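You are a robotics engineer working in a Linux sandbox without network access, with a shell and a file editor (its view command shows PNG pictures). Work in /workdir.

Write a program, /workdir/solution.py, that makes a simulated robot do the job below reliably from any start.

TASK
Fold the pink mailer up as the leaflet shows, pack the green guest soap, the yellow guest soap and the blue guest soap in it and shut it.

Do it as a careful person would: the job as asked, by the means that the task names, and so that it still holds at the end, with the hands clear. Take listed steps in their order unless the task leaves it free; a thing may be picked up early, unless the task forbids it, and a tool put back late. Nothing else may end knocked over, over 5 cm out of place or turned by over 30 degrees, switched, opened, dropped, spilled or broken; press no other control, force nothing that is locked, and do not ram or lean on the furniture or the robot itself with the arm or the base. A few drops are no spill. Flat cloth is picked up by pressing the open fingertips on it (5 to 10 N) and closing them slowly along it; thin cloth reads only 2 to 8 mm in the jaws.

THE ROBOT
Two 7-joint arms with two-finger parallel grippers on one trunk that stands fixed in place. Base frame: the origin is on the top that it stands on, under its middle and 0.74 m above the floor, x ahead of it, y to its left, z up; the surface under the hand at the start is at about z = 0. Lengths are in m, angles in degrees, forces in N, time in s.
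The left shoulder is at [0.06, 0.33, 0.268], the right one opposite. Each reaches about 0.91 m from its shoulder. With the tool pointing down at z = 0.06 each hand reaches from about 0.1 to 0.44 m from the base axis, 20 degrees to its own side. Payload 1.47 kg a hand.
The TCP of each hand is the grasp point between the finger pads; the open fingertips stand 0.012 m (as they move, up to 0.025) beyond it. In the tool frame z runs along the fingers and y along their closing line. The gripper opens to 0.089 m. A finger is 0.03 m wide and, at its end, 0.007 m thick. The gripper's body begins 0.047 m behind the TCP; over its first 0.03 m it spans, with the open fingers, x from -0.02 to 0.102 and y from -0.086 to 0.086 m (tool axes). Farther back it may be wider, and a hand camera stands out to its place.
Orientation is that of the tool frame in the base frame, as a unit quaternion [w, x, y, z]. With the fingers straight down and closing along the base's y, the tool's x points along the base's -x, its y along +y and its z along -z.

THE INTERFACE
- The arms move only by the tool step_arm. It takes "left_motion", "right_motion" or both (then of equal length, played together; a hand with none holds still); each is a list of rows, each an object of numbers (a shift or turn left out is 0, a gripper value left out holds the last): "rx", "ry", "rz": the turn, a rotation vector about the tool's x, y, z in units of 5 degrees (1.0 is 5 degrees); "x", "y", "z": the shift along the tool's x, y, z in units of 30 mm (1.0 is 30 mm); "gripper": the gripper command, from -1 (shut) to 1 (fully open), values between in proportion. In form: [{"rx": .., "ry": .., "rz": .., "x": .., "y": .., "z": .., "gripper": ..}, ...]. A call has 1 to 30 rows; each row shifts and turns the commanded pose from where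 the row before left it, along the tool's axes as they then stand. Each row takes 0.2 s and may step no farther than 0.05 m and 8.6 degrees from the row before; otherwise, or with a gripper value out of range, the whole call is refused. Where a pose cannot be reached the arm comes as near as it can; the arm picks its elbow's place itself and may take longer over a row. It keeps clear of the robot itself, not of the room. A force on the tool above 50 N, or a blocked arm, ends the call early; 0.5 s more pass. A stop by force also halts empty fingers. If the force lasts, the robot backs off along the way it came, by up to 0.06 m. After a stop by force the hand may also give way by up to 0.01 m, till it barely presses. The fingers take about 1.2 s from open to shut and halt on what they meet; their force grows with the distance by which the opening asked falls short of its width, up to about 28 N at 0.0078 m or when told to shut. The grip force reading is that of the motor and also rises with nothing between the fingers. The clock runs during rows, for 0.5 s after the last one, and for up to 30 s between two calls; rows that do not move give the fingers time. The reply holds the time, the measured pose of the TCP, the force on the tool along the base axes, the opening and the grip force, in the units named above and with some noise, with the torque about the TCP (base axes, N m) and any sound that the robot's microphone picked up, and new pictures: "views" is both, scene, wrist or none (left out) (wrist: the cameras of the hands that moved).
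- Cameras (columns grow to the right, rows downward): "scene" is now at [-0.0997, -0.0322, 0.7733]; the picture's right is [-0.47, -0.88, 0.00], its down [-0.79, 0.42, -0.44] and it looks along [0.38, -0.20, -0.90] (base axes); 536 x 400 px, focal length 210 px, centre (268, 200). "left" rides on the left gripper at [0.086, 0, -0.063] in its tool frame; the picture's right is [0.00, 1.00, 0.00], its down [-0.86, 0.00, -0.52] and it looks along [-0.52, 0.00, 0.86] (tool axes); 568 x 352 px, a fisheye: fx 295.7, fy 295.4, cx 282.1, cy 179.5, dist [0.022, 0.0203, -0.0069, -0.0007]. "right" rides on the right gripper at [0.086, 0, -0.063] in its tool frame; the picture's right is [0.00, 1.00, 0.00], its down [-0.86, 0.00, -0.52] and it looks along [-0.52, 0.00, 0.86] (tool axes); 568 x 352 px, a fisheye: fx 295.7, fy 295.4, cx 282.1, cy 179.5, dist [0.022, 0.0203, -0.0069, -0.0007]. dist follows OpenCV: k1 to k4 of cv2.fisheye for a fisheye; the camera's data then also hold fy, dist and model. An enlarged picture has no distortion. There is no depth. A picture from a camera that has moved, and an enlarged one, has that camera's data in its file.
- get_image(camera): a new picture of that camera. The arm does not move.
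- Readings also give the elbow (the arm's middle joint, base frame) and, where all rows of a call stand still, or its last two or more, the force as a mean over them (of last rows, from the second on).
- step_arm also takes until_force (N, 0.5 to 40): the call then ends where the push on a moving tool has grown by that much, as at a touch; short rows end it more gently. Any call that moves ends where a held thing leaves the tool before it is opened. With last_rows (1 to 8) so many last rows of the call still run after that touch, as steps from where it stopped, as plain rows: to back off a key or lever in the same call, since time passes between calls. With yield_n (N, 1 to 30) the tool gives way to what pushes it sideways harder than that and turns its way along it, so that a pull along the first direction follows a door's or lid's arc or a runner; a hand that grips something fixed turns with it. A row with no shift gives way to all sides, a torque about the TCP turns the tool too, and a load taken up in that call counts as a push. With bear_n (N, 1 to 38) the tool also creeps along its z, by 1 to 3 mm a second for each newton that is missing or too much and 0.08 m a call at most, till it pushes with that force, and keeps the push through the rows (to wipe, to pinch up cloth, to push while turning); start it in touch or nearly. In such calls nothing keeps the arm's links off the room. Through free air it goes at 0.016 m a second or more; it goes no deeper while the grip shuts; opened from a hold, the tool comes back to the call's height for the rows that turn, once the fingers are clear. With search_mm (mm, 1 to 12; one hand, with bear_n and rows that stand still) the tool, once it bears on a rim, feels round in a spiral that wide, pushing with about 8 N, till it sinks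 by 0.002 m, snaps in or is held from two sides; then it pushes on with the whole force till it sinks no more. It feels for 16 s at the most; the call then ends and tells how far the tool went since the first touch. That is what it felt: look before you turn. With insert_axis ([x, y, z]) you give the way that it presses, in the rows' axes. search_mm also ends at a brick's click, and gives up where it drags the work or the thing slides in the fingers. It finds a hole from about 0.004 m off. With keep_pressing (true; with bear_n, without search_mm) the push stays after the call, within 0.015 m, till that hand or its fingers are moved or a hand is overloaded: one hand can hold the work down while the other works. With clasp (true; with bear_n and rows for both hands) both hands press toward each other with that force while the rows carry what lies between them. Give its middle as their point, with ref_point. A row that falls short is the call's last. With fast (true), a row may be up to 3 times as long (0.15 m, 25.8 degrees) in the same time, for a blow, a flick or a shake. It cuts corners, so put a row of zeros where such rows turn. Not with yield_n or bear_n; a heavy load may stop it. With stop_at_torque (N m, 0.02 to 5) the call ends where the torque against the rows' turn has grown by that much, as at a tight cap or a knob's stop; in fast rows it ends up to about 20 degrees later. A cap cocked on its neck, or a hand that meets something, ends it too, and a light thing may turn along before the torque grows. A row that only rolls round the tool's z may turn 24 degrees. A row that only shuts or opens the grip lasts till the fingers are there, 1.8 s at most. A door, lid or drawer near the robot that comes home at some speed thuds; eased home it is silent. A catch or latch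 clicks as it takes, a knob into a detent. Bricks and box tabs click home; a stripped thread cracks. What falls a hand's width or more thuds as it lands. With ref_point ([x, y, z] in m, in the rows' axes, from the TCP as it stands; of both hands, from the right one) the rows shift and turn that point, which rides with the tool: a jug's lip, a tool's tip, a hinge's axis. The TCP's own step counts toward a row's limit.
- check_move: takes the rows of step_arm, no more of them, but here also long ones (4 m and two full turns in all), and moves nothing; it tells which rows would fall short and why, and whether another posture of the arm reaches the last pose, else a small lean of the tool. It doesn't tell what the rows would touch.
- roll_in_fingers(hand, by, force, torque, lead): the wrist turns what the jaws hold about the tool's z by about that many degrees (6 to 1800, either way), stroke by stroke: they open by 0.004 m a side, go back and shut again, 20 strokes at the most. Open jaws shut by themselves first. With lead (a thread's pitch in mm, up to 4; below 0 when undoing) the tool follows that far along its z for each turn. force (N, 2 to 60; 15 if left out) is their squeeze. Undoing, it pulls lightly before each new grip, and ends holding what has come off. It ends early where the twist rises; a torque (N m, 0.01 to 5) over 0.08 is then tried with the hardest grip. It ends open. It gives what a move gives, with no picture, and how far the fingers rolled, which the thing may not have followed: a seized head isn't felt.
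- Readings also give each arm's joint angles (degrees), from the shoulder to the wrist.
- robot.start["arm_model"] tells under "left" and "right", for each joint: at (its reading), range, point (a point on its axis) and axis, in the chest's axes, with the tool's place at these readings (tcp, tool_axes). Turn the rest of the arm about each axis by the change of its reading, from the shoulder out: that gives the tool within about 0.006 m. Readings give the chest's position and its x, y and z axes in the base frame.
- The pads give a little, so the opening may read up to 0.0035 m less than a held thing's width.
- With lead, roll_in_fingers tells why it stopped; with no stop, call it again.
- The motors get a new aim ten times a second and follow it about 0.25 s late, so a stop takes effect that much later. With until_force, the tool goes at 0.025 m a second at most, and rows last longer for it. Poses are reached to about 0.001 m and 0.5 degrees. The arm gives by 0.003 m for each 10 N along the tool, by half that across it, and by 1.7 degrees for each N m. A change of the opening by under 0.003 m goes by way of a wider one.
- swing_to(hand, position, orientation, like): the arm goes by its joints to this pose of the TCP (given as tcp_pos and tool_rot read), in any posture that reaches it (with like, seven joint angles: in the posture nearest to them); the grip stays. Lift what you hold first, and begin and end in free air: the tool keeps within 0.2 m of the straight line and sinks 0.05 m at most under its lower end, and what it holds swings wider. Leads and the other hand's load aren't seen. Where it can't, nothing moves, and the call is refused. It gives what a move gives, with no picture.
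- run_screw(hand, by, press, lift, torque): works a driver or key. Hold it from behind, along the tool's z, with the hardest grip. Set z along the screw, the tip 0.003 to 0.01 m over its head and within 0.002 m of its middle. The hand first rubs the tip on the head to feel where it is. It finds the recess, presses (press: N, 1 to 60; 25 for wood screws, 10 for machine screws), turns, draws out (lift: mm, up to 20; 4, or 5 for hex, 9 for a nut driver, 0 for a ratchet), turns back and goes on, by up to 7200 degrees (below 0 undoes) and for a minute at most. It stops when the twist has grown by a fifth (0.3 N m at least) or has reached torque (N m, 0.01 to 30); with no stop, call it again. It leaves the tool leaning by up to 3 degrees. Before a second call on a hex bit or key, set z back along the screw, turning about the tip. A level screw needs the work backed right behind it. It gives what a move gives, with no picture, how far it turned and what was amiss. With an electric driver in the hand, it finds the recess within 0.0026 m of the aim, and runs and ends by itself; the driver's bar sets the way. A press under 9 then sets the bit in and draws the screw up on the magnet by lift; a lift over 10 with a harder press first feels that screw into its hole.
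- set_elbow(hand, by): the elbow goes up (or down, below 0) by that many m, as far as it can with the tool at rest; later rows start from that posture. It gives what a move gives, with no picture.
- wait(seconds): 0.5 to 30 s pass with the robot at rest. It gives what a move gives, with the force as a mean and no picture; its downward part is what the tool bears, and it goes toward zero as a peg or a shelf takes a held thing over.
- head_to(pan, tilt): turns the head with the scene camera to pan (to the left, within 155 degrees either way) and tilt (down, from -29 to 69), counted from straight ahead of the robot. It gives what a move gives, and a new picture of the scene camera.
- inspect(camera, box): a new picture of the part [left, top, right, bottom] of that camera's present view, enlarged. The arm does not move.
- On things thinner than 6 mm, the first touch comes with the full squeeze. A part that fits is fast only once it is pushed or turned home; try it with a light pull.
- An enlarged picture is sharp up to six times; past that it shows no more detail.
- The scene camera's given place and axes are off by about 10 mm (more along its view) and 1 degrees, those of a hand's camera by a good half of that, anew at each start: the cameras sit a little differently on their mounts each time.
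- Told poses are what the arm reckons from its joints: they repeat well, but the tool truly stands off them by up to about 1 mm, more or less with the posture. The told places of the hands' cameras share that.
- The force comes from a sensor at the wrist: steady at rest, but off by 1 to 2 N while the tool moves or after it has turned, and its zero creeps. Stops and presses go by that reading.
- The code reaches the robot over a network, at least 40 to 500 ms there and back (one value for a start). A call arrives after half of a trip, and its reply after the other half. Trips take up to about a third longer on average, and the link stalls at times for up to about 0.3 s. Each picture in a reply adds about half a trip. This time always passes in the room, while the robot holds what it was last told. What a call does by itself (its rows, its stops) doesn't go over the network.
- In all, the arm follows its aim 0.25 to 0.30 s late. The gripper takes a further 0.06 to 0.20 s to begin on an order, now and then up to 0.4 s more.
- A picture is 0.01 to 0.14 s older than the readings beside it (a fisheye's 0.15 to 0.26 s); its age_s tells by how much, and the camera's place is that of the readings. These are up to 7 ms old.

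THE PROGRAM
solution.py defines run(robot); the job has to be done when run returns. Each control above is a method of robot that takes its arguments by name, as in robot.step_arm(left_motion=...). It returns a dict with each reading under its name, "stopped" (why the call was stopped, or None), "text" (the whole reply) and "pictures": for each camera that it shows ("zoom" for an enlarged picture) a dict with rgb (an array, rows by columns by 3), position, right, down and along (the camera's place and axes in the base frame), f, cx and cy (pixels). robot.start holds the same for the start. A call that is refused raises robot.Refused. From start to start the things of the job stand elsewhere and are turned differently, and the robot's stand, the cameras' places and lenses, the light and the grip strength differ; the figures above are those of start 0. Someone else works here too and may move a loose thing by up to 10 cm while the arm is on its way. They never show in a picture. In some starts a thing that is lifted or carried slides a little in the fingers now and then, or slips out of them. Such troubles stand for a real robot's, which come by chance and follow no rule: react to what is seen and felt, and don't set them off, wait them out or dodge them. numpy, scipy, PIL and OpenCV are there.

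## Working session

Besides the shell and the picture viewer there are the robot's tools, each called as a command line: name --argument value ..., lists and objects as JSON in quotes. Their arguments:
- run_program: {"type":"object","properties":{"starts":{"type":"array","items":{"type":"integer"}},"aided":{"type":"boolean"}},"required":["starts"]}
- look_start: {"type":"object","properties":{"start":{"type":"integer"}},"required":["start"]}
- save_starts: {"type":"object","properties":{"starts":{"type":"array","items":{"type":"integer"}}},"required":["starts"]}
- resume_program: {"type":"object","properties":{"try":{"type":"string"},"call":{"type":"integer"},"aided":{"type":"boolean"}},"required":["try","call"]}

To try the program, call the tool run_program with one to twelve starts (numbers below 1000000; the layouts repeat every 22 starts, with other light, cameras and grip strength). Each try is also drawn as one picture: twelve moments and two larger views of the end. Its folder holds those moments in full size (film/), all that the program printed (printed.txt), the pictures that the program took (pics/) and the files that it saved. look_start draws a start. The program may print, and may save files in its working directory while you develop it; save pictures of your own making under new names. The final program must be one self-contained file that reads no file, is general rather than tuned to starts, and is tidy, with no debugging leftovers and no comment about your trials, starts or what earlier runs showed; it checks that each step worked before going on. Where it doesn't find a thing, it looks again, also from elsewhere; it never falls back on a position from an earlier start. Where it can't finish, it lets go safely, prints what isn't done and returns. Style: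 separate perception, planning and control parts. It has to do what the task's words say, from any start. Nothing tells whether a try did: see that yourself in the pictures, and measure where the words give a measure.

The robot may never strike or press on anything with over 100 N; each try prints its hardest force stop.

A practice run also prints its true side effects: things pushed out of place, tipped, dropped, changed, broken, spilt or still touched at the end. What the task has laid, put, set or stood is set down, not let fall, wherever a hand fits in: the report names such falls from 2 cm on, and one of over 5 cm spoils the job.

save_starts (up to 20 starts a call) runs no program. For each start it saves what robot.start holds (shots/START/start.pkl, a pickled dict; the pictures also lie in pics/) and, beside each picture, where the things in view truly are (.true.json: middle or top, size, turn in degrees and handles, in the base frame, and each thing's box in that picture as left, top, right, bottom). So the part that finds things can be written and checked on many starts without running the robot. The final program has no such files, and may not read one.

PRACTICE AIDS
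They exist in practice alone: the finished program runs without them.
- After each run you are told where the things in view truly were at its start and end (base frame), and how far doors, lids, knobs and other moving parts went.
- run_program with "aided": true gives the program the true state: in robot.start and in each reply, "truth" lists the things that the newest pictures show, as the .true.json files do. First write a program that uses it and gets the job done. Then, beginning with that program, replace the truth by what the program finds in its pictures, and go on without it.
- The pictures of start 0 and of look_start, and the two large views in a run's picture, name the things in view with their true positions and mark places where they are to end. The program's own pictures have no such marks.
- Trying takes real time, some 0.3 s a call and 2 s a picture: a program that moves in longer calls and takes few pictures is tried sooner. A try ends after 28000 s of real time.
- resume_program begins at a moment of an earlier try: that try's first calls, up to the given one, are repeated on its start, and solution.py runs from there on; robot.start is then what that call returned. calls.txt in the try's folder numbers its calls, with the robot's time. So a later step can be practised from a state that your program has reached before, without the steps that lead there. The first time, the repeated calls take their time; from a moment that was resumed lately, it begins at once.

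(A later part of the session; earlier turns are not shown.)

```bash
cd /workdir && cat src/c_planning.py
```

```text
# ======================================================================================================
# Planning: the strokes that fold the card, where to work, and how the arms get there
# ======================================================================================================
# Card springs back by about two fifths of a fold, so each crease is bent well past where it is to stay.

CRUISE = 250                                # height of the fingertips between jobs, above the standing lid
AHEAD = Frame(0, 0, -90)                    # the mailer is worked on with its lid away from the robot
LOOKOUT = (240, 305, 330, 90, 12, -5)
OUTLOOKS = ((330, 300, 330, 90, -20, 0), (130, 260, 290, 10, 0, 0), (200, 310, 250, 250, 12, 10), LOOKOUT)
SLOTS, SLOT_Y = (-55, 55, 0), 4             # where the soaps lie in the box
LOW_LIFT, HIGH_LIFT = 28, 70                # a soap is carried over the table and over the box's wall


def sweep(start, end, step):
    return np.linspace(start, end, 1 + max(1, math.ceil(abs(end - start) / step)))


def through(*stages):
    return [values for a, b in zip(stages, stages[1:]) for values in np.linspace(a, b, 9)]


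def card_point(folds, panel, X, Y, inward=0):
    """Where a point of the flat blank gets to in the mailer's frame, and the way its panel faces."""
    axes, origin = Mailer(0, 0, 0, folds).panel_frames()[panel]
    return axes @ [X, Y, inward] + origin, axes[:, 2]


def lid_slope(folds):
    return folds["back"] + folds["lid"]


def tuck_slope(folds):
    return lid_slope(folds) + folds["tuck"]


def lid_chord(folds):
    """The slope of the line from the back crease to the end of the tuck."""
    return bearing(card_point(folds, "tuck", 0, 250)[0][1:] - [51.5, HALF_CARD])


def side_chord(folds, side):
    """The slope of the line from a side flap's root to its end."""
    X, _, z = card_point(folds, ("inner", side), side * 214.2, 0)[0]
    return bearing([side * X - 103.2, z - HALF_CARD])


def finger_behind(mailer, side, contact, camera, out=0, back=0):
    """The pose in which shut fingertips touch a panel's outer face."""
    point, inward = contact
    pose = mailer.pose(side, *point, camera, out, back)
    outward, axes = -np.append(mailer.way(side * inward[0], inward[1]), inward[2]), tool_axes(pose)
    pose[:3] += outward * (BLADE * abs(outward @ axes[:, 0]) + PAD * abs(outward @ axes[:, 1]))
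    return pose


def lid_finger(mailer, side, X, radius, slope, drop=0, lean=0):
    """A fingertip behind the lid, placed by its distance and slope from the back crease."""
    return mailer.pose(side, X, 51.5 + radius * cos(slope), radius * sin(slope) - drop, TO_FRONT, back=lean,
                       at=(BLADE + 1, 0, 0))


def loosen_lid(mailer, side, bearing_pose):
    """From a fingertip that bears on the tuck's end, up by friction and down again: that leaves the end raised."""
    _, Y, z = mailer.local(bearing_pose[:3])
    radius = Y - 51.5 - BLADE - 1.5
    slopes = [0.5, 1, 2, 3, *sweep(4, 30, 2), 25, 22, 18, 14]
    return ([lid_finger(mailer, side, 0, radius - 2 * (slope / 24) ** 2, slope, -z) for slope in slopes]
            + [lid_finger(mailer, side, 0, 198, 10), lid_finger(mailer, side, 0, 204, 6)])


def raise_lid(mailer, side):
    """From under the raised end of the tuck, up to a right angle and back."""
    def finger(radius, slope):
        drop = np.interp(slope, [2.5, 15, 50, 70], [7, 11, 5, 9])
        return lid_finger(mailer, side, 30, radius, slope, drop, min(22, (slope - 2.5) * 2.5))

    return ([finger(204, 2.5), finger(199, 2.5)] + [finger(194, slope) for slope in sweep(2.5, 95, 3.5)]
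            + [finger(195, slope) for slope in sweep(85, 50, 9)] + [finger(212, 50), finger(255, 60)])


def stand_lid(mailer, side, top, X=-30):
    """Pushes the leaning lid forward to the slope `top`."""
    rest = min(lid_chord(mailer.folds), 85)
    return [lid_finger(mailer, side, X, 200, rest - 6, 10)] + [
        lid_finger(mailer, side, X, np.interp(slope, [90, 140], [186, 163]), slope) for slope in sweep(rest, top, 5)]


def overfold_back(mailer, side):
    """Lays the lid forward, slides down its back and bends the back wall itself, which spares the lid's crease."""
    return stand_lid(mailer, side, 140) + [lid_finger(mailer, side, -30, radius, slope, -HALF_CARD) for radius, slope in (
        (140, 138), (120, 137), (100, 136), (82, 134), (65, 131), (48, 128), (48, 134), (48, 140), (48, 146), (48, 150))]


class Edge:
    """The free edge of a flat flap, as the fingers that pry it up meet it."""

    def __init__(self, mailer, side, crease, out, along, length, gap):
        self.upright, self.length = mailer.pose(side, *crease, 0, TO_FRONT, gap=gap), length
        self.depth, self.span = (PAD, 2 * BLADE) if out[0] else (BLADE, gap + 2 * PAD)
        self.out, self.along = (np.append(mailer.way(side * X, Y), 0) for X, Y in (out, along))

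    def pose(self, fold, push, corner=1, below=0, twist=5, roll=0, lean=0):
        """One corner of the fingertips, `push` into the edge and `below` it."""
        aside = self.along * corner * self.span / 2
        pose = self.upright.copy()
        pose[3:6] += [twist * np.cross(self.out, self.along)[2], *(self.out * lean - self.along * roll)[:2]]
        out, up = spin(fold) @ [self.length, -HALF_CARD] + spin(-lean) @ [0, -below] + [-push, HALF_CARD]
        turned = tool_axes(pose) @ tool_axes(self.upright).T
        pose[:3] += self.out * out + aside + [0, 0, up] - turned @ (aside - self.out * self.depth)
        return pose

    def pry(self, push, harder, top, rise=7):
        """One corner lifts the edge by friction; the other stays low, takes it over and carries it up."""
        first, roll = (math.degrees(math.asin(ratio)) for ratio in (rise / self.length, (rise - 0.5) / self.span))
        path = [self.pose(first * k, push + harder * min(1, 2 * k), roll=roll * k) for k in np.linspace(0.1, 1, 7)]
        push += harder
        path += [self.pose(first, push, twist=twist, roll=roll) for twist in (2, 0)]
        return path + [self.pose(first + (top - first) * k, push * np.interp(k, [0.4, 1], [1, 0.6]), -1, rise - 0.5, -3,
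                                 roll * max(0, 1 - 2 * k), 8 * min(1, 2.5 * k)) for k in np.linspace(0, 1, 16) ** 1.15]

    def follow(self, folds, pushes):
        """Goes with the raised edge; near the top the hand leans away from the lid."""
        return [self.pose(fold, push, -1, 8, 0, np.interp(fold, [60, 85], [0, 18]), np.interp(fold, [60, 85], [8, 0]))
                for fold, push in np.broadcast(folds, pushes)]


def front_edge(mailer, side):
    return Edge(mailer, side, (74, -51.5), (0, -1), (1, 0), 53, 28)


def side_edge(mailer, side):
    return Edge(mailer, side, (103.2, 29), (1, 0), (0, 1), 111, 0)


def front_finger(mailer, side, fold, clear, X=70):
    below = np.interp(fold, [60, 90], [18, 8])
    _, Y, z = card_point({"front": fold}, "front", 0, -104.5 + below * (fold >= 90), -HALF_CARD)[0]
    return mailer.pose(side, X, Y - BLADE - clear, max(2.5, z - below * (fold < 90)), TO_FRONT)


def fold_front(mailer, side, top, X=70):
    rest = min(mailer.folds["front"], 75)
    return [front_finger(mailer, side, rest, 8, X)] + [front_finger(mailer, side, fold, -2, X) for fold in sweep(rest, top, 6)]


def leave_front(mailer, side, top):
    return [front_finger(mailer, side, fold, 0) for fold in sweep(top - 8, 70, 12)] + [
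        at_height(front_finger(mailer, side, 70, 0), 75)]


def ear_finger(mailer, side, wall, fold, clear=0, radius=36, camera=TO_FRONT, out=0, back=0):
    ear, sense = (wall + " ear", RIGHT), PANELS[wall][2][1]
    Y = sense * (51.5 + np.interp(fold, [70, 130], [22, 15 if wall == "back" else 8]))
    contact = card_point({wall: 87, ear: fold}, ear, 100 + radius, Y, -HALF_CARD - clear)
    return finger_behind(mailer, side, contact, camera, out, back)


def fold_back_ear(mailer, side):
    """The way in and the way out. A first stroke from under the wing brings the ear to where a finger fits behind it."""
    def slanted(fold, clear=0):
        return ear_finger(mailer, side, "back", fold, clear, 42, 210, 38, 8)

    def upright(fold, clear=0):
        return ear_finger(mailer, side, "back", fold, clear, np.interp(fold, [35, 90], [50, 36]),
                          back=np.interp(fold, [35, 90, 158], [-22, -18, -22]))

    tail = -50 * tool_axes(slanted(0))[:, 2]
    first = [shifted(slanted(-12, 6), tail, tail[2]), slanted(-12, 6), *map(slanted, sweep(-4, 64, 8)), slanted(64, 8)]
    round_it = [mailer.pose(side, 165, *values) for values in (
        (5, 40, 210, 35, 8), (5, 60, 225, 10, 5), (5, 60, 250, 0, 0), (15, 40, TO_FRONT, 0, -22))]
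    return (first + round_it + [upright(32, 7), *map(upright, sweep(32, 172, 7))],
            [*map(upright, sweep(160, 100, 12)), upright(92, 12), mailer.pose(side, 125, 0, 90, TO_FRONT, back=-15)])


def fold_front_ear(mailer, side):
    def finger(fold, clear=0):
        return ear_finger(mailer, side, "front", fold, clear)

    return ([at_height(finger(-20, 8), 90), finger(-20, 8), *map(finger, sweep(-10, 172, 7))],
            [*map(finger, sweep(160, 100, 12)), finger(92, 12), mailer.pose(side, 125, -15, 90, TO_FRONT)])


def side_grip(mailer, side, X, z, gap):
    return mailer.pose(side, X, -24, z, TO_FRONT, gap=gap)


def roll_side(mailer, side):
    """Shut fingers roll the side flap over the ears and open on top of it; the inner one then hooks it down.

    An open finger gives way to a push on its back, so the fingers stay shut for as long as they push sideways.
    """
    outer, top, inner = (("outer", RIGHT), ("top", RIGHT), ("inner", RIGHT))
    rest = {(name, RIGHT): mailer.folds[name, side] for name in ("outer", "top", "inner")}
    bent = min(max(rest[top] + rest[inner], 0), 70)

    def finger(fold, bend, clear=0):
        X, _, z = card_point({outer: fold, top: bend / 2, inner: bend / 2}, inner, 214.2, 0, -HALF_CARD)[0]
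        slope = max(90, fold + bend)
        return side_grip(mailer, side, X + clear + PAD - 10 * cos(slope), z - 10 * sin(slope), 0)

    return ([finger(rest[outer], bent, 20)] + [finger(fold, bent) for fold in sweep(rest[outer], 90, 5)]
            + [finger(90, bend) for bend in sweep(bent, 88, 8)]
            + [side_grip(mailer, side, 63.5 + 18.5 * gap / 54, 62, gap) for gap in sweep(0, 54, 4.5)]
            + [side_grip(mailer, side, 82, z, 54) for z in (62, 62, 62, 58, 54, 48, 42)])


def pinch_side(mailer, side):
    """Goes down astride the rolled flap and shuts low on it, which stands the inner wall upright."""
    return [side_grip(mailer, side, *values) for values in (
        (86.5, 41, 54), (86.5, 40, 38), (86.5, 7, 38), (92, 7, 38), (92, 7, 26), (96, 7, 26), (96, 7, 18),
        (100, 7, 18), (100, 7, 0))]


def tuck_grip(mailer, side, X, gap, above=0, depth=25, **folds):
    folds = {**mailer.folds, **folds}
    _, Y, z = card_point(folds, "tuck", 0, 204.3 + depth + above)[0]
    return mailer.pose(side, X, Y, z, TO_MIDDLE, back=90 - tuck_slope(folds), gap=gap)


def clasp_finger(mailer, side, clear):
    """A finger beside the tuck's edge: on the table while the lid is low, else hanging past it."""
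    _, Y, z = card_point(mailer.folds, "tuck", 0, 223)[0]
    thickness = np.interp(z, [7, 11], [PAD, 13.4])
    return mailer.pose(side, 87.5 + thickness + clear, Y + 7 * sin(tuck_slope(mailer.folds)), max(0, z - 26), TO_FRONT)


def fold_wing(mailer, side):
    def finger(fold, clear=0):
        wing = ("wing", RIGHT)
        contact = card_point({**mailer.folds, wing: fold}, wing, 129, 170.5, -HALF_CARD - clear)
        return finger_behind(mailer, side, contact, TO_FRONT, np.interp(fold, [90, 140], [15, 0]),
                             np.interp(fold, [20, 80], [0, -15]))

    return ([finger(-8, 8), *map(finger, sweep(0, 163, 7))],
            [*map(finger, sweep(151, 91, 12)), finger(80, 12), shifted(finger(80, 12), z=60)])


def fold_tuck(mailer, side):
    """A fingertip on the bent tuck's edge takes it round, and lets it come back."""
    def finger(more, tuck):
        _, Y, z = card_point({**mailer.folds, "lid": mailer.folds["lid"] + more, "tuck": tuck}, "tuck", 0, 250, -HALF_CARD)[0]
        return mailer.pose(side, -25, Y, z, TO_FRONT, back=-15)

    path = [finger(*folds) for folds in through((0, mailer.folds["tuck"]), (3, 55), (5, 100), (0, 60))]
    return [shifted(path[0], z=10)] + path


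def tuck_in(mailer, side):
    """Astride the tuck's crease, the front finger curls the tuck under; the back one then brings the lid down."""
    def fingers(slope, tuck, depth):
        folds = {**mailer.folds, "lid": slope - mailer.folds["back"], "tuck": tuck}
        _, Y, z = card_point(folds, "tuck", 0, 204.3 + depth, -HALF_CARD)[0]
        return mailer.pose(side, -10, Y, z, TO_END, back=-15, gap=45, at=(0, 22.5, 0))

    path = [fingers(*stage) for stage in through((lid_slope(mailer.folds), mailer.folds["tuck"], 32), (146, 70, 32),
                                                 (147, 127, 32), (155, 131, 28), (167, 114, 19))]
    return [shifted(path[0], z=10)] + path + [shifted(path[-1], mailer.way(0, -10))]


def lower_lid(mailer, side, slope):
    """Comes down on the lid and turns it to that slope."""
    def finger(lid, clear=0):
        _, Y, z = card_point({**mailer.folds, "lid": lid}, "lid", 0, 192.5, -HALF_CARD - clear)[0]
        return mailer.pose(side, -25, Y, z, TO_FRONT, at=(BLADE, 0, 0))

    return [finger(mailer.folds["lid"], 10), *map(finger, sweep(mailer.folds["lid"], slope - mailer.folds["back"], 2.5))]


def is_packed(mailer, soap):
    corners = mailer.local(soap.placed(block_points((-35, 35), (-22.5, 22.5))))
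    return (abs(corners - [0, SLOT_Y]) <= [87, 46]).all()


class Push:
    """A fingertip pushing square on one edge of the flat blank, which slides and turns before it."""

    MIDDLE, SPREAD = np.array([0, 52]), 125     # the blank's centre of weight, and its mean distance from there
    TRAVELS = np.arange(0, 241, 30)

    def __init__(self, point, way):
        self.point, self.way = np.array(point, float), np.array(way, float)
        arm = self.point - self.MIDDLE
        curvature = (arm[0] * way[1] - arm[1] * way[0]) / self.SPREAD ** 2
        pivot = self.MIDDLE + spin(90) @ way / curvature
        turns = np.degrees(self.TRAVELS / np.linalg.norm(self.point - pivot)) * np.sign(curvature)
        self.stages = [Frame(*(pivot - spin(angle) @ pivot), angle) for angle in turns]

    def after(self, frame, stage):
        return Frame(*frame.point(*self.stages[stage].xy)[:2], frame.yaw + self.stages[stage].yaw)

    def finger(self, frame, camera, clear=0):
        spot = self.point - self.way * (PAD + clear)
        return frame.pose(RIGHT, *spot, 0, bearing(self.way) + camera)


PUSHES = [Push((side * X, Y), (side * way_X, way_Y)) for side in NAME for X, Y, way_X, way_Y in (
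    (190, 47.7, 0, -1), (190, -47.7, 0, 1), (87.2, 224, -1, 0), (147, -76, -1, 0), (135.7, 165, -1, 0),
    (214.2, -30, -1, 0), (214.2, 30, -1, 0), (50, 250, 0, -1), (75, -104.5, 0, 1))]
BLANK_RIM = np.array([(*push.point, 0) for push in PUSHES] + [
    (side * X, Y, 0) for side in NAME for X, Y in ((214, 47), (214, -47), (80, 246), (123, -101), (147, 85))])


class Grasp:
    """One hand's hold on a soap: `quarter` turns from along it, and a lean toward the hand's camera."""

    def __init__(self, side, quarter, lean):
        self.side, self.quarter, self.lean = side, quarter, lean
        self.width = SOAP_SIZE[1 - quarter % 2]
        self.open, self.tight = min(WIDE, self.width + 21), self.width - 8

    def pose(self, soap, lift, gap):
        along = Frame(*soap.xy, soap.yaw + 90 * self.quarter)
        return along.pose(RIGHT, 8 * np.sign(self.lean) * (abs(self.lean) < 20), 0,
                          lift + 9 + BLADE * abs(sin(self.lean)), TO_END, self.lean, gap=gap)


class Planner:
    """Chooses places, grasps and postures that keep the arms clear of the room and of the things."""

    def __init__(self, start):
        self.arms = {side: Arm(start["arm_model"][NAME[side]], np.array(start["chest position"])) for side in NAME}
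        self.low, self.high = np.array([-260.0, -425]), np.array([590.0, 425])
        self.scene, self.lead, self.stations = None, LEFT, {}

    def lay_out(self, scene):
        """Sets where the mailer lies for each stage. The lead hand is the one with more of the table beside it."""
        table, self.scene = scene.table, scene
        self.low[1], self.high[1] = min(-425, table.low[1] - 15), max(425, table.high[1] + 15)
        self.lead = LEFT if table.high[1] > -table.low[1] else RIGHT
        aside, edge = -self.lead, table.high[0]
        flat = min(100, table.free_ahead(5 * aside, 45) - 292, table.free_ahead(-10 * aside, 90) - 260)
        if edge < flat + 265:
            flat = max(flat, edge - 175)
        x = min(255, edge - 45)
        self.stations = {name: Frame(X, Y * aside, AHEAD.yaw) for name, (X, Y) in {
            "flat": (flat, -10), "lid": (min(190, table.free_ahead(100 * aside, 120) - 178), 100),
            "front": (min(240, x), 15), -self.lead: (x, 55), self.lead: (x, -55), "shut": (min(245, x), 130)}.items()}

    def leeway(self, side, joints):
        """How far a posture is from the joints' ends, from the mast, and from where walls may stand."""
        if joints is None:
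            return -math.inf
        arm = self.arms[side]
        _, _, points, axes = arm.forward(joints)
        links = np.array([points[2], points[3] + 50 * axes[3], points[3] - 50 * axes[3],
                          points[4] + 30 * axes[5], points[4] - 30 * axes[5], points[6]])[:, :2]
        room = min((links - self.low).min(), (self.high - links).min(), np.linalg.norm(links, axis=1).min() - 15) - 50
        return min(room, 4 * (joints - arm.limits[:, 0] - 1).min(), 4 * (arm.limits[:, 1] - joints - 1).min())

    def rehearse(self, side, path):
        """The posture above a path's start from which the arm follows it best, and its least leeway on the way."""
        arm, best = self.arms[side], (-math.inf, None)
        ends = [at_height(pose, max(CRUISE, pose[2])) for pose in (path[0], path[-1])]
        poses = sampled([ends[0], *path, ends[1]], 60, 25)
        for swivel in (20, 0, 40, 60, -20):
            joints = first = arm.posture(poses[0], swivel)
            least = self.leeway(side, joints)
            for pose in poses:
                if least <= best[0]:
                    break
                joints = arm.follow(joints, pose)
                least = min(least, self.leeway(side, joints))
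            if least > best[0]:
                best = least, first
            if least > 20:
                break
        return best

    def is_free(self, side, path, margin=4):
        points = np.vstack([hand_points(pose) for pose in sampled([at_height(path[0], CRUISE), *path], 40, 20)])
        room = min(self.scene.room_around(points).min(), self.scene.to_soaps(points).min())
        return room > margin and self.rehearse(side, path)[0] > 0

    def slide(self, station):
        """The mailer at stages along its way to a station."""
        mailer = self.scene.mailer
        return [mailer.moved(mailer.toward(station, part)) for part in np.linspace(0, 1, 7)]

    def can_clasp(self, station):
        """Whether two fingers can take the flat blank by its tuck, neither of them coming in over the table's edge."""
        table = self.scene.table
        for side in NAME:
            path = [clasp_finger(stage, side, 8) for stage in self.slide(station)]
            inset = table.at(table.inset, path)
            if inset[0] < -5 and inset.max() > max(inset[0], -38) + 1 or not self.is_free(side, path):
                return False
        return abs(wrap(self.scene.mailer.yaw - station.yaw)) < 45

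    def next_push(self, station):
        """The hand and the path for the first of the few pushes that bring the blank nearest to a station."""
        table, goal = self.scene.table, station.point(*Push.MIDDLE)
        swept = np.array([[stage.placed(np.vstack([[*push.point, 90], [*Push.MIDDLE, 0], BLANK_RIM]))
                           for stage in push.stages] for push in PUSHES])

        def cost(frame):
            away = np.linalg.norm(frame.point(*Push.MIDDLE) - goal)
            return 3 * max(0, abs(wrap(frame.yaw - station.yaw)) - 12) + max(0, away - 40)

        def options(frame):
            points = frame.placed(swept)
            finger, middle, rim = points[:, :, 0], points[:, :, 1], points[:, :, 2:]
            room = np.minimum(table.at(table.to_thing, rim), self.scene.to_soaps(rim)).min(2)
            good = ((room > np.minimum(15, room[:, :1] - 1)) & (table.at(table.inset, middle) > 70)
                    & (table.at(table.inset, finger) > 5) & (self.scene.room_around(finger * [1, 1, 0]) > 60))
            for side, arm in self.arms.items():
                reach = np.linalg.norm(finger[..., :2] - arm.base, axis=2)
                fits = good & (reach > 240) & (reach < 600) & ((finger[..., 0] > 140) | (side * finger[..., 1] < -90))
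                for number, stage in np.argwhere(np.cumprod(fits, 1)[:, 1:]):
                    yield side, PUSHES[number], stage + 1

        beam, plans = [(self.scene.mailer, None)], []
        for depth in range(6):
            reached = {}
            for frame, first in beam:
                for option in options(frame):
                    after = option[1].after(frame, option[2])
                    reached.setdefault((*(after.xy // 30), after.yaw // 10), (after, first or option))
            beam = sorted(reached.values(), key=lambda plan: cost(plan[0]))[:60]
            plans += [(cost(frame) + 25 * depth, first) for frame, first in beam]
        for side, push, stages in dict.fromkeys(first for _, first in sorted(plans, key=lambda plan: plan[0])):
            for camera in (90, -90):
                path = [push.finger(push.after(self.scene.mailer, stage), camera) for stage in range(stages + 1)]
                path.insert(0, push.finger(self.scene.mailer, camera, 7))
                if self.is_free(side, path):
                    return side, path
        raise Trouble("there is no room to turn the blank")

    def in_the_way(self, soap, margin=25):
        """Whether a soap lies where the unfolded mailer will be or pass."""
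        points = soap.placed(block_points((-35, 35), (-22.5, 22.5), (0, 0)))
        places = [self.stations[name] for name in ("lid", "front", LEFT, RIGHT)]
        if lid_slope(self.scene.mailer.folds) < 30:
            places += self.slide(self.stations["flat"])
        return Mailer(0, 0, 0).distance(np.vstack([place.local(points) for place in places])).min() < margin

    def _passes(self, colour, grasp, stages, gap):
        """Whether hand and soap keep clear through the stages, each a place of the soap and its lift."""
        scene = self.scene
        hand = np.vstack([hand_points(grasp.pose(soap, lift, gap)) for soap, lift in stages])
        load = [soap.placed(block_points((-35, 35), (-22.5, 22.5), (lift, lift + 20))) for soap, lift in stages if lift > 9]
        points = np.vstack([hand, *load])
        near = points[(np.linalg.norm(points[:, :2] - scene.mailer.xy, axis=1) < 280) & (points[:, 2] < 210)]
        return (scene.room_around(points).min() > 8 and scene.to_soaps(points, colour).min() > 2
                and (scene.mailer.distance(near) > np.where(near[:, 2] > 20, 11, 2.5)).all())

    def nearer_side(self, place):
        return min(NAME, key=lambda side: np.linalg.norm(place.xy - self.arms[side].base))

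    def grasps(self, colour, soap, quarters, leans):
        sides = [self.nearer_side(soap)] + [-self.nearer_side(soap)] * (abs(soap.xy[1]) < 200).item()
        for side, lean, quarter in itertools.product(sides, leans, quarters):
            grasp = Grasp(side, quarter, lean)
            for grasp.open in (grasp.open, grasp.width + 9):
                if self._passes(colour, grasp, [(soap, 0), (soap, 9)], grasp.open):
                    if self.rehearse(side, [grasp.pose(soap, 0, grasp.open)])[0] > 0:
                        yield grasp
                    break

    def route(self, colour, grasp, ending):
        """A short, low and clear way for a soap round the arm's base and on through the stages of `ending`, or None."""
        soap, base = self.scene.soaps[colour], self.arms[grasp.side].base

        def polar(place, lift):
            heading = bearing(place.xy - base)
            return np.array([np.linalg.norm(place.xy - base), heading, wrap(place.yaw + 90 * grasp.quarter - heading), lift])

        def stage(node):
            radius, heading, twist, lift = origin + cell * node
            return Frame(*(base + spin(heading)[:, 0] * radius), heading + twist - 90 * grasp.quarter), lift

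        def is_clear(node):
            return self._passes(colour, grasp, [stage(node)], grasp.width)

        origin, cell = polar(soap, LOW_LIFT), np.array([20, 4, 15, HIGH_LIFT - LOW_LIFT])
        goal, steps = np.round((polar(*ending[0]) - origin) / cell), np.array(list(itertools.product((-1, 0, 1), repeat=4)))
        queue, seen = [(0, 0, [(0, 0, 0, 0)])], set()
        while queue and len(seen) < 1500:
            _, cost, nodes = heapq.heappop(queue)
            last = nodes[-1]
            if last in seen or cost and is_clear(last) and not is_clear(np.mean(nodes[-2:], 0)):
                continue
            seen.add(last)
            if cost and not is_clear(last):
                continue
            if (last == goal).all():
                stages = [(soap, 0), (soap, LOW_LIFT), *map(stage, nodes[1:-1]), *ending]
                path = [grasp.pose(place, lift, grasp.tight) for place, lift in stages]
                return path if self.rehearse(grasp.side, path)[0] > 0 else None
            for node in last + steps[last[3] + steps[:, 3] >= 0]:
                spent = cost + np.linalg.norm(node - last) + 0.3 * node[3] ** 2
                heapq.heappush(queue, (spent + 3 * np.linalg.norm(node - goal), spent, nodes + [tuple(node)]))
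        return None

    def packing(self, colour):
        """A grasp and a path that take a soap to a free place in the box, or None."""
        mailer, soaps = self.scene.mailer, self.scene.soaps
        others = [mailer.local(soap.xy)[0] for name, soap in soaps.items() if name != colour and is_packed(mailer, soap)]
        slot = max(SLOTS, key=lambda X: min([abs(X - other) for other in others] + [45]))
        for grasp in self.grasps(colour, soaps[colour], (0, 2), (15,)):
            ending = [(Frame(*mailer.point(X, Y)[:2], mailer.yaw - 90 - 90 * grasp.quarter), lift)
                      for X, Y, lift in ((140 * grasp.side, -20, HIGH_LIFT), (slot, -10, HIGH_LIFT),
                                         (slot, SLOT_Y - 2, HIGH_LIFT), (slot, SLOT_Y, 3))]
            path = self.route(colour, grasp, ending)
            if path:
                return grasp, path
        return None

    def parking(self, colour):
        """A grasp and a path that set a soap aside, lying so that it can be packed from there."""
        table, soap = self.scene.table, self.scene.soaps[colour]
        for grasp in self.grasps(colour, soap, (0, 2, 1, 3), (0, 15, -15, 30, -30, -42)):
            base = self.arms[grasp.side].base
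            spots = [Frame(*(base + spin(heading)[:, 0] * radius), heading - 180 * (grasp.quarter > 1))
                     for radius in (180, 210, 250, 290, 330) for heading in range(-100, 101, 5)]
            spots = [spot for spot in spots if table.at(table.inset, spot.xy) > 38
                     and table.at(table.to_thing, spot.xy) > 65 and self.scene.to_soaps(spot.point(0, 0), colour) > 50]
            spots.sort(key=lambda spot: np.linalg.norm(spot.xy - soap.xy))
            good = (spot for spot in spots if not self.in_the_way(spot, 37)
                    and self._passes(colour, grasp, [(spot, 0)], grasp.width + 12)
                    and self.rehearse(grasp.side, [grasp.pose(spot, 0, grasp.open)])[0] > 0
                    and any(self.grasps(colour, spot, (0, 2), (15,))))
            for spot in itertools.islice(good, 3):
                path = self.route(colour, grasp, [(spot, LOW_LIFT), (spot, 0)])
                if path:
                    return grasp, path
        raise Trouble(f"there is no way to move the {colour} soap")
```

```bash
cd /workdir && cat src/d_control.py src/e_job.py
```

```text
# ======================================================================================================
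# Control: moving the hands and feeling for contact
# ======================================================================================================

class Hands:
    """Drives both hands by poses, and keeps track of what they were last told."""

    def __init__(self, robot):
        self.robot, self.last = robot, robot.start
        self.aim = {side: self.measured(side) for side in NAME}
        self.heard, self.busy = "", LEFT

    def call(self, name, **arguments):
        try:
            reply = getattr(self.robot, name)(**arguments)
        except self.robot.Refused as refusal:
            raise Trouble(str(refusal)) from None
        if "left_tcp_pos" in reply:
            self.last = reply
        self.heard += reply["text"]
        return reply

    def wait(self, seconds=0.5):
        self.call("wait", seconds=seconds)

    def gap(self, side):
        return self.last[NAME[side] + "_grip_width"] * 1000

    def force(self, side):
        return np.array(self.last.get(NAME[side] + "_mean force", self.last[NAME[side] + "_wrist_force"]))

    def measured(self, side, gap=None):
        w, x, y, z = self.last[NAME[side] + "_tool_rot"]
        axes = Rotation.from_quat([x, y, z, w]).as_matrix()
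        gap, tail = self.gap(side) if gap is None else gap, -axes[:, 2]
        tip = np.array(self.last[NAME[side] + "_tcp_pos"]) * 1000 - tail * finger_reach(gap)
        lean = spin(bearing(tail))[:, 0] * math.degrees(math.acos(min(1, tail[2])))
        return np.array([*tip, bearing(turn([lean[1], -lean[0], 0]) @ axes[:, 0]), *lean, gap])

    def swing(self, side, pose, joints):
        """Goes through free air to a pose, in the posture given."""
        self.grip(side, pose[6])
        tcp, axes = tcp_of(pose)
        x, y, z, w = Rotation.from_matrix(axes).as_quat().tolist()
        reply = self.call("swing_to", hand=NAME[side], position=(tcp / 1000).tolist(), orientation=[w, x, y, z],
                          like=joints.tolist())
        if reply["stopped"]:
            self.aim[side] = self.measured(side, pose[6])
            raise Trouble(reply["stopped"])
        self.aim[side] = pose

    def grip(self, side, gap):
        if gap != self.aim[side][6]:
            self.move({side: with_gap(self.aim[side], gap)})

    def _row(self, side, pose):
        (start, before), (end, after) = tcp_of(self.aim[side]), tcp_of(pose)
        rotation = np.degrees(Rotation.from_matrix(before.T @ after).as_rotvec())
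        values = np.append(before.T @ (end - start) / 30, rotation / 5).round(7)
        row = dict(zip(("x", "y", "z", "rx", "ry", "rz"), values.tolist()))
        if pose[6] != self.aim[side][6]:
            row["gripper"] = float(np.clip(2 * pose[6] / WIDE - 1, -1, 1))
        self.aim[side] = pose
        return row

    def _timed(self, paths, pace):
        """The poses row by row. The arms lag and would cut a sharp corner, so they rest there."""
        paths = {side: np.vstack([self.aim[side], path]) for side, path in paths.items()}
        rows, speed = {side: [] for side in paths}, None
        for leg in range(1, max(map(len, paths.values()))):
            ends = {side: path[np.minimum([leg - 1, leg], len(path) - 1)] for side, path in paths.items()}
            steps = max(steps_needed(a, b, pace) for a, b in ends.values())
            before, speed = speed, np.array([b[:3] - a[:3] for a, b in ends.values()]) / steps
            corner = leg > 1 and np.linalg.norm(speed - before) > 12
            for side, (a, b) in ends.items():
                rows[side] += [a] * (2 if corner else 0) + between(a, b, steps)
        return rows

    def move(self, paths, pace=35, alarms=6):
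        """Moves one hand or both together through poses, by at most `pace` a row.

        Card that springs off a finger is reported as a lost load and halts both hands; so many alarms are passed over.
        """
        rest, self.busy = self._timed(paths, pace), min(paths)
        while any(rest.values()):
            rows = {NAME[side] + "_motion": [self._row(side, pose) for pose in rest[side][:30]] for side in rest}
            reply = self.call("step_arm", **rows)
            if reply["stopped"] or "short by" in reply["text"] or "out of reach" in reply["text"]:
                row = re.search(r"row (\d+)", reply["text"])
                rest = {side: path[int(row.group(1)) - 1 if row else 0:] for side, path in rest.items()}
                idle = {side: self.aim[side] for side in NAME if side not in rest}
                self.aim = {side: self.measured(side, rest.get(side, [self.aim[side]])[0][6]) for side in NAME}
                if not alarms or "left the tool" not in reply["text"]:
                    raise Trouble(reply["stopped"] or "a pose is out of reach")
                if idle:
                    self.move(idle, 2, alarms - 1)
                return self.move(rest, pace + 1, alarms - 1)
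            rest = {side: path[30:] for side, path in rest.items()}

    def settle(self, *sides):
        """In free air, takes out what the hands have drifted from their aims."""
        goals = {side: self.aim[side] for side in sides}
        for _ in range(2):
            now = {side: self.measured(side, goal[6]) for side, goal in goals.items()}
            off = {side: goal for side, goal in goals.items() if np.abs(pose_change(now[side], goal)).max() > 0.8}
            if off:
                self.aim.update({side: now[side] for side in off})
                self.move(off)

    def go(self, goals):
        self.move(goals)
        self.settle(*goals)

    def touch(self, poses):
        """Lands the fingertips gently on the table; gives the height at which each came to rest."""
        self.move({side: [at_height(pose, z) for z in (6, 4, 3, *np.arange(2.4, -2.1, -0.4))]
                   for side, pose in poses.items()})
        return {side: self.measured(side)[2] for side in poses}

    def press(self, side, force, brace=(0, 0)):
        """Presses on flat card below the hand, with no sideways load but `brace`."""
        pose, zero = self.aim[side], self.force(side)
        self.move({side: [at_height(pose, z) for z in (8, 6, 5, *np.arange(4.4, 1.9, -0.4), 1, -0.5, -2)]})
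        felt = self.force(side) - zero
        more = force / max(felt[2], 8)
        self.move({side: shifted(at_height(pose, max(-14, 2.3 - 4.3 * more)), (felt[:2] * more + brace) / 2.3)}, 2)
        felt = self.force(side) - zero
        deeper = max(-14.5 - self.aim[side][2], (felt[2] - force) / 3)
        self.move({side: shifted(self.aim[side], (felt[:2] + brace) / 2.3, deeper)}, 2)

    def bear(self, side, way, force):
        """Lands 5 mm before an edge and pushes on it with that force; gives the depth of the push."""
        pose, zero = self.aim[side], self.force(side)[:2] @ way
        start, depth = at_height(pose, self.touch({side: pose})[side] - 0.6), force / 2.2
        for _ in range(4):
            self.move({side: [at_height(self.aim[side], start[2]), shifted(start, way * (5 + depth))]}, 2)
            lacking = force - (zero - self.force(side)[:2] @ way)
            if lacking < 0.8:
                return depth
            depth += min(3, lacking / 1.5)
        raise Trouble("the card's edge was not felt")

    def pinch(self, side, thickest):
        """Shuts the fingers on card."""
        self.grip(side, 0)
        if not 0.8 < self.gap(side) < thickest:
            raise Trouble("the fingers did not close on the card")

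    def holds(self, side, width):
        return abs(self.gap(side) - width) < 4

    def set_down(self, side, path, width):
        """Carries a thing of that width along a path and lowers it gently at the end."""
        if not self.holds(side, width):
            raise Trouble("the fingers did not close on the soap")
        self.move({side: path[:-1]}, 16, alarms=0)
        self.settle(side)
        self.move({side: shifted(path[-1], z=8)}, 8, alarms=0)
        self.move({side: shifted(path[-1], z=-0.5)}, 1)

    def rise(self, side, height=CRUISE):
        """Lets go of any card and takes the hand straight up."""
        if self.aim[side][2] < height - 1:
            if self.aim[side][6] < 25 and self.gap(side) > 0.8:
                self.grip(side, max(30, self.gap(side) + 15))
            self.move({side: [shifted(self.aim[side], z=z) for z in (4, 8, 14)] + [at_height(self.aim[side], height)]})

    def worker_first(self):
        """The hand that moved last, then the one that may still be holding the work."""
        return self.busy, -self.busy


# ======================================================================================================
# The job: the steps in their order, each one checked by a look
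# ======================================================================================================

class Unfinished(Exception):
    """A step failed every time it was tried."""


class Job:
    def __init__(self, robot):
        self.hands = Hands(robot)
        self.eyes = Eyes(self.hands.call)
        self.planner = Planner(robot.start)
        self.expected = None
        self.latched, self.set_down = set(), set()

    @property
    def scene(self):
        return self.eyes.scene

    @property
    def mailer(self):
        return self.scene.mailer

    @property
    def folds(self):
        return self.scene.mailer.folds

    def run(self):
        self.step("finding the mailer", lambda: self.scene, self.survey)
        lead = self.planner.lead
        self.fold_long_walls(lead)
        for side in (-lead, lead):
            self.fold_side(side)
        self.pack()
        self.shut(lead)

    # ------------------------------------------------------------------ the order of work

    def fold_long_walls(self, side):
        self.step("raising the lid", lambda: lid_slope(self.folds) > 33, self.raise_lid, side, at="flat", tries=4)
        self.step("standing the lid", lambda: lid_slope(self.folds) > 68, self.stand_lid, side, at="lid")
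        self.step("lifting the front wall", lambda: self.folds["front"] > 16, self.lift_front, side, at="front", tries=6)
        self.step("folding the front wall", lambda: self.folds["front"] > 82, self.fold_front, side, at="front")
        self.step("folding the back wall", lambda: self.folds["back"] > 82, self.fold_back, side, at=-side)

    def fold_side(self, side):
        name = NAME[side]
        self.step(f"folding the {name} ears", lambda: min(self.folds["front ear", side], self.folds["back ear", side]) > 65,
                  self.fold_ears, side, at=side)
        self.step(f"lifting the {name} side", lambda: side_chord(self.folds, side) > 36, self.lift_side, side, at=side, tries=5)
        self.step(f"locking the {name} side", lambda: side in self.latched, self.lock_side, side, at=side)

    def pack(self):
        for _ in range(4 * len(SOAPS)):
            sides = {self.planner.nearer_side(soap) for colour, soap in self.scene.soaps.items() if colour in self.unpacked()}
            if sides:
                side = min(sides, key=lambda side: self.mailer.off(self.planner.stations[side]))
                self.prepare(side)
                self.attempt(self.pack_next, side)
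            elif self.unpacked():
                self.attempt(self.seek_soaps)
        if self.unpacked():
            raise Unfinished("packing the soaps: " + ", ".join(self.unpacked()))

    def shut(self, side):
        for wing in (side, -side):
            self.step(f"folding the {NAME[wing]} wing", lambda: self.folds["wing", wing] > 86, self.fold_wing, wing, at=wing)
        self.step("bending the tuck", lambda: self.folds["tuck"] > 17, self.bend_tuck, side, at="shut")
        self.step("folding the tuck", lambda: self.folds["tuck"] > 40, self.fold_tuck, side)
        self.step("folding the lid", lambda: lid_slope(self.folds) > 115, self.fold_lid, side)
        self.step("tucking in", lambda: lid_slope(self.folds) > 155, self.tuck_in, side, tries=4)
        self.step("shutting the lid", lambda: lid_slope(self.folds) > 177, self.press_lid, side)

    def step(self, name, done, action, *arguments, at=None, tries=3):
        """Repeats an action, with the mailer at its station, until a look shows that it has worked."""
        for _ in range(tries):
            if not done() and at:
                self.prepare(at)
            if not done():
                self.attempt(action, *arguments)
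        if not done():
            raise Unfinished(name)

    def prepare(self, name):
        """Clears the soaps out of the way and brings the mailer to a station."""
        station = self.planner.stations[name]
        for _ in range(24 if name == "flat" else 7):
            stray = [colour for colour, soap in self.scene.soaps.items()
                     if len(self.latched) < 2 and self.planner.in_the_way(soap)]
            if stray:
                self.attempt(self.park_one, stray)
            elif self.mailer.off(station) < (7 if name == "flat" else 14):
                return
            elif lid_slope(self.folds) > 62:
                self.attempt(self.carry, station)
            elif lid_slope(self.folds) > 20 or self.planner.can_clasp(station):
                self.attempt(self.clasp, station)
            else:
                self.attempt(self.push, station)
        raise Unfinished("bringing the mailer to where it can be folded")

    def attempt(self, action, *arguments):
        self.expected = None
        try:
            action(*arguments)
        except Trouble as trouble:
            print(f"{action.__name__.replace('_', ' ')}: {trouble}")
        for outlook in OUTLOOKS[::-1]:
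            self.withdraw(outlook)
            if not self.scene or self.eyes.look(self.expected or self.mailer):
                return
        raise Unfinished("finding the mailer again")

    def expect(self, folds=(), place=None):
        """Tells the next look what the action under way should come to."""
        self.expected = self.mailer.moved(place or self.mailer).folded(folds)

    # ------------------------------------------------------------------ getting about

    def hover(self, side, path):
        """Swings a hand to above the start of a path, in a posture that suits all of it."""
        leeway, joints = self.planner.rehearse(side, path)
        if leeway < -10:
            raise Trouble("the arm has no room for that")
        self.hands.swing(side, at_height(path[0], max(CRUISE, path[0][2])), joints)

    def reach(self, side, path):
        self.hover(side, path)
        self.hands.go({side: at_height(path[0], max(10, path[0][2]))})

    def land(self, side, path):
        """Comes down on the mailer at the start of a path, after a last glance from just above it."""
        self.reach(side, [shifted(path[0], z=45)] + path)
        self.eyes.confirm(NAME[-side])
        self.hands.move({side: path[0]}, 12)
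        self.hands.settle(side)

    def withdraw(self, outlook=LOOKOUT):
        for side in self.hands.worker_first():
            pose = AHEAD.pose(side, *outlook)
            if not np.array_equal(pose, self.hands.aim[side]):
                self.hands.rise(side)
                self.hover(side, [pose])

    def survey(self):
        self.eyes.turn_head()
        for side in NAME:
            self.hands.rise(side, LOOKOUT[2])
        views = []
        for outlook in OUTLOOKS:
            self.withdraw(outlook)
            views += self.eyes.all_views()
        self.eyes.survey(views)
        self.planner.lay_out(self.scene)

    # ------------------------------------------------------------------ moving the mailer

    def push(self, station):
        side, path = self.planner.next_push(station)
        self.land(side, [at_height(path[0], 10)] + path)
        z = self.hands.touch({side: path[0]})[side] - 0.8
        turned = Frame(*path[-1][:2], self.mailer.yaw + path[-1][3] - path[1][3])
        self.expect(place=Frame(*turned.placed(-self.mailer.local(path[1][:2])), turned.yaw))
        self.hands.move({side: [at_height(pose, z) for pose in path]}, 8)

    def clasp(self, station):
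        """Takes the tuck between one finger of each hand and slides the mailer."""
        stages = self.planner.slide(station)

        def fingers(mailers, clear):
            return {side: [clasp_finger(mailer, side, clear) for mailer in mailers] for side in NAME}

        wide = fingers(stages, 8)
        for side in NAME:
            self.hover(side, wide[side])
        self.hands.go({side: shifted(wide[side][0], z=50) for side in NAME})
        self.eyes.confirm(NAME[LEFT])
        self.hands.go({side: at_height(wide[side][0], max(10, wide[side][0][2])) for side in NAME})
        heights = {side: wide[side][0][2] for side in NAME}
        if heights[LEFT] < 5:
            heights = {side: z - 1.2 for side, z in self.hands.touch({side: wide[side][0] for side in NAME}).items()}
        self.expect(place=station)
        for mailers, clear, pace in ((stages[:1], 8, 3), (stages[:1], -1.7, 3), (stages, -1.7, 8), (stages[-1:], 8, 3)):
            self.hands.move({side: [at_height(pose, heights[side]) for pose in path]
                             for side, path in fingers(mailers, clear).items()}, pace)

    def carry(self, station):
        """Slides the mailer by a finished side wall, or by the standing tuck while there is none."""
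        hands, stages = self.hands, self.planner.slide(station)

        def grips(side, mailers, gap, above=0):
            return [side_grip(mailer, side, 99.7, 30 + above, gap) if self.latched else tuck_grip(mailer, side, 0, gap, above)
                    for mailer in mailers]

        side = max(self.latched or NAME, key=lambda side: self.planner.rehearse(side, grips(side, stages, 36))[0])
        self.land(side, grips(side, stages[:1], 36, 30) + grips(side, stages, 36))
        hands.move({side: grips(side, stages[:1], 36)}, 12)
        hands.pinch(side, 14)
        self.expect(place=station)
        hands.move({side: grips(side, stages, 0, 1.5) + grips(side, stages[-1:], 0)}, 6)
        hands.grip(side, 30)
        hands.move({side: grips(side, stages[-1:], 30, 45)})

    # ------------------------------------------------------------------ folding

    def hold_down(self, side, path, hold, force, brace=(0, 0)):
        """The other hand presses the card to the table; this one goes to the start of its path."""
        self.land(-side, [hold])
        self.hands.press(-side, force, brace)
        self.reach(side, path)

    def hold_for_side(self, side, path):
        """Holds the box by its far side wall once that stands, and by its bottom until then."""
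        if -side in self.latched:
            self.land(-side, [side_grip(self.mailer, -side, 99.7, 18, 30)])
            self.hands.pinch(-side, 14)
            self.reach(side, path)
        else:
            self.hold_down(side, path, self.mailer.pose(-side, 76, -20, 12, TO_FRONT, gap=WIDE), 20)

    def raise_lid(self, side):
        mailer = self.mailer
        path = [lid_finger(mailer, side, 0, 202.5, 0)] + raise_lid(mailer, side)
        self.hold_down(side, path, mailer.pose(-side, 75, -35, 12, 20, gap=WIDE), 19)
        self.expect({"back": 36, "lid": 8})
        if lid_chord(self.folds) < 4:
            self.hands.bear(side, mailer.way(0, -1), 5.5)
            self.hands.move({side: loosen_lid(mailer, side, self.hands.aim[side])})
        self.hands.move({side: path[1:]})

    def push_lid(self, side, path, seconds):
        self.hold_down(side, path, self.mailer.pose(-side, 200, 10, 12, TO_FRONT), 25)
        self.hands.move({side: path})
        self.hands.wait(seconds)
        self.hands.move({side: [pose for pose in path[::-1] if self.mailer.local(pose[:3])[1] < 130]})

    def stand_lid(self, side):
        self.expect({"back": 69, "lid": 9})
        self.push_lid(side, stand_lid(self.mailer, side, 134), 3)

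    def fold_back(self, side):
        self.expect({"back": 87, **{("back ear", end): -12 for end in NAME}})
        self.push_lid(side, overfold_back(self.mailer, side), 30)

    def lift_front(self, side):
        edge = front_edge(self.mailer, side)
        self.hold_down(side, [edge.pose(0, -5)] + edge.pry(4, 3.5, 55), self.mailer.pose(-side, -74, 12, 12, 20), 32)
        self.expect({"front": 24})
        push = self.hands.bear(side, -edge.out[:2], 9)
        self.hands.move({side: edge.pry(push, 3.5, 55) + edge.follow((45, 35, 25), (0, -3, -8))})

    def fold_front(self, side):
        mailer = self.mailer
        path = fold_front(mailer, side, 149)
        self.hold_down(side, path, mailer.pose(-side, 45, 16, 12, TO_FRONT, back=-6, gap=WIDE), 30, mailer.way(0, -5))
        self.expect({"front": 87, **{("front ear", end): -12 for end in NAME}})
        self.hands.move({side: path})
        self.hands.wait(30)
        self.hands.move({side: leave_front(mailer, side, 149)})

    def fold_ears(self, side):
        strokes = fold_back_ear(self.mailer, side), fold_front_ear(self.mailer, side)
        self.hold_for_side(side, [pose for stroke in strokes for path in stroke for pose in path])
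        self.expect({("back ear", side): 95, ("front ear", side): 95})
        for way_in, way_out in strokes:
            self.hands.move({side: way_in})
            self.hands.wait(5)
            self.hands.move({side: way_out})

    def lift_side(self, side):
        edge, rest = side_edge(self.mailer, side), side_chord(self.folds, side)
        start = [edge.pose(0, -5)] if rest < 7 else edge.follow([rest], -12) + edge.follow(sweep(rest, 60, 4), 2.5)
        upright = edge.follow([*sweep(65, 95, 5), *sweep(85, 45, 10)], 1) + edge.follow([44], -15)
        self.hold_for_side(side, start + upright)
        self.expect({("outer", side): 46})
        if rest < 7:
            start = edge.pry(self.hands.bear(side, -edge.out[:2], 6), 0, 60)
        self.hands.move({side: start + upright})

    def lock_side(self, side):
        """Nudges both long walls upright, so that the ears lie low, rolls the side over them and clicks it home."""
        mailer, hands = self.mailer, self.hands
        lid, front, roll = stand_lid(mailer, side, 100, 40), fold_front(mailer, side, 91), roll_side(mailer, side)
        nudges = (lid + lid[::-1] + [at_height(lid[0], 225), at_height(front[0], 225)] + front
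                  + leave_front(mailer, side, 91) + [at_height(front[0], 130), at_height(roll[0], 130)])
        self.hold_for_side(side, nudges + roll + pinch_side(mailer, side))
        self.expect({("outer", side): 90, ("top", side): 90, ("inner", side): 90,
                     ("front ear", side): 90, ("back ear", side): 90})
        hands.heard = ""
        hands.move({side: nudges + roll})
        hands.move({side: pinch_side(mailer, side)}, 2.5)
        hands.wait(1)
        pinched = hands.gap(side)
        hands.grip(side, 25)
        hands.move({side: side_grip(mailer, side, 99.7, 70, 25)})
        hands.grip(side, 0)
        hands.move({side: [side_grip(mailer, side, 98, z, 0) for z in (62, 51.5, 62)]}, 1.5)
        if "click" in hands.heard and pinched < 14:
            self.latched.add(side)

    # ------------------------------------------------------------------ the soaps

    def unpacked(self):
        return [colour for colour in SOAPS
                if colour not in self.set_down or not is_packed(self.mailer, self.scene.soaps[colour])]

    def park_one(self, colours):
        for colour in colours:
            try:
                self.planner.parking(colour)
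            except Trouble:
                continue
            return self.move_soap(colour, self.planner.parking)
        raise Trouble("no soap can be set aside")

    def pack_next(self, side):
        near = [colour for colour, soap in self.scene.soaps.items()
                if colour in self.unpacked() and self.planner.nearer_side(soap) == side]
        for colour in near:
            if self.planner.packing(colour):
                self.set_down.discard(colour)
                self.move_soap(colour, self.planner.packing)
                self.set_down.add(colour)
                return
        self.park_one(near)

    def seek_soaps(self):
        for outlook in OUTLOOKS:
            self.withdraw(outlook)
            self.eyes.find_soaps(self.eyes.all_views())

    def move_soap(self, colour, plan):
        hands = self.hands
        grasp, path = plan(colour)
        side = grasp.side
        self.reach(side, [shifted(with_gap(path[0], grasp.open), z=60)] + path)
        soap = self.eyes.confirm_soap(NAME[side], colour)
        path[0] = grasp.pose(soap, 0, grasp.tight)
        hands.move({side: [grasp.pose(soap, lift, grasp.open) for lift in (30, 0)]}, 12)
        hands.grip(side, grasp.tight)
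        hands.wait(1)
        try:
            hands.set_down(side, path, grasp.width)
        except Trouble:
            if hands.holds(side, grasp.width):
                reached = np.argmin([np.linalg.norm(pose[:3] - hands.aim[side][:3]) for pose in path[1:]])
                hands.set_down(side, path[reached + 1::-1], grasp.width)
            raise
        finally:
            hands.grip(side, grasp.width + 5)
            hands.wait(1)
        hands.move({side: with_gap(path[-2], grasp.width + 5)}, 10)

    # ------------------------------------------------------------------ shutting

    def fold_wing(self, side):
        way_in, way_out = fold_wing(self.mailer, side)
        self.land(-side, [tuck_grip(self.mailer, -side, 58, 40)])
        self.hands.pinch(-side, 6)
        self.reach(side, way_in + way_out)
        self.expect({("wing", side): 96})
        self.hands.move({side: way_in})
        self.hands.wait(5)
        self.hands.move({side: way_out})

    def hold_by_rim(self, side, path):
        """The other hand leans on the outer edge of its side wall, clear of the closing lid."""
        hold = self.mailer.pose(-side, 104.7, -3, 56, TO_END, 20, at=(-7, 0, 0))
        self.land(-side, [shifted(hold, z=10)])
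        self.hands.move({-side: [shifted(hold, z=2), shifted(hold, self.mailer.way(-2 * side, -1.5), -13.5)]}, 1)
        self.reach(side, path)

    def bend_tuck(self, side):
        def grip(tuck, gap=0, above=0):
            return tuck_grip(self.mailer, side, -15, gap, above, 14, tuck=tuck)

        rest = self.folds["tuck"]
        path = [grip(tuck) for tuck in (*sweep(rest, 55, 5), *sweep(50, 30, 5))]
        self.hold_by_rim(side, [grip(rest, 40, 45)] + path)
        self.hands.move({side: grip(rest, 40)}, 12)
        self.hands.pinch(side, 6)
        self.expect({"tuck": 26})
        self.hands.move({side: path})
        self.hands.grip(side, 30)
        self.hands.move({side: grip(30, 30, 60)})

    def fold_tuck(self, side):
        path = fold_tuck(self.mailer, side)
        self.hold_by_rim(side, path)
        self.expect({"tuck": 50})
        self.hands.move({side: path})

    def fold_lid(self, side):
        path = lower_lid(self.mailer, side, 160)
        self.hold_by_rim(side, path)
        self.expect({"lid": 36})
        self.hands.move({side: path + path[:6:-2]})

    def tuck_in(self, side):
        path = tuck_in(self.mailer, side)
        self.hold_by_rim(side, path)
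        self.expect({"lid": 165 - self.folds["back"], "tuck": 100})
        self.hands.move({side: path})

    def press_lid(self, side):
        """Presses the lid home, and sets the front wall upright, which the tuck has pushed out."""
        lid, front = lower_lid(self.mailer, side, 182), fold_front(self.mailer, side, 90, -25)
        path = lid + [at_height(lid[-1], 70), at_height(front[0], 70)] + front + front[:1]
        self.hold_by_rim(side, path)
        self.expect({"lid": 180 - self.folds["back"], "tuck": 90})
        self.hands.move({side: path})


def run(robot):
    job = Job(robot)
    try:
        job.run()
        print("The mailer is folded, packed and shut.")
    except (Unfinished, Trouble) as reason:
        print(f"Not done, nor anything after it: {reason}.")
        for side in job.hands.worker_first():
            job.hands.rise(side)
```

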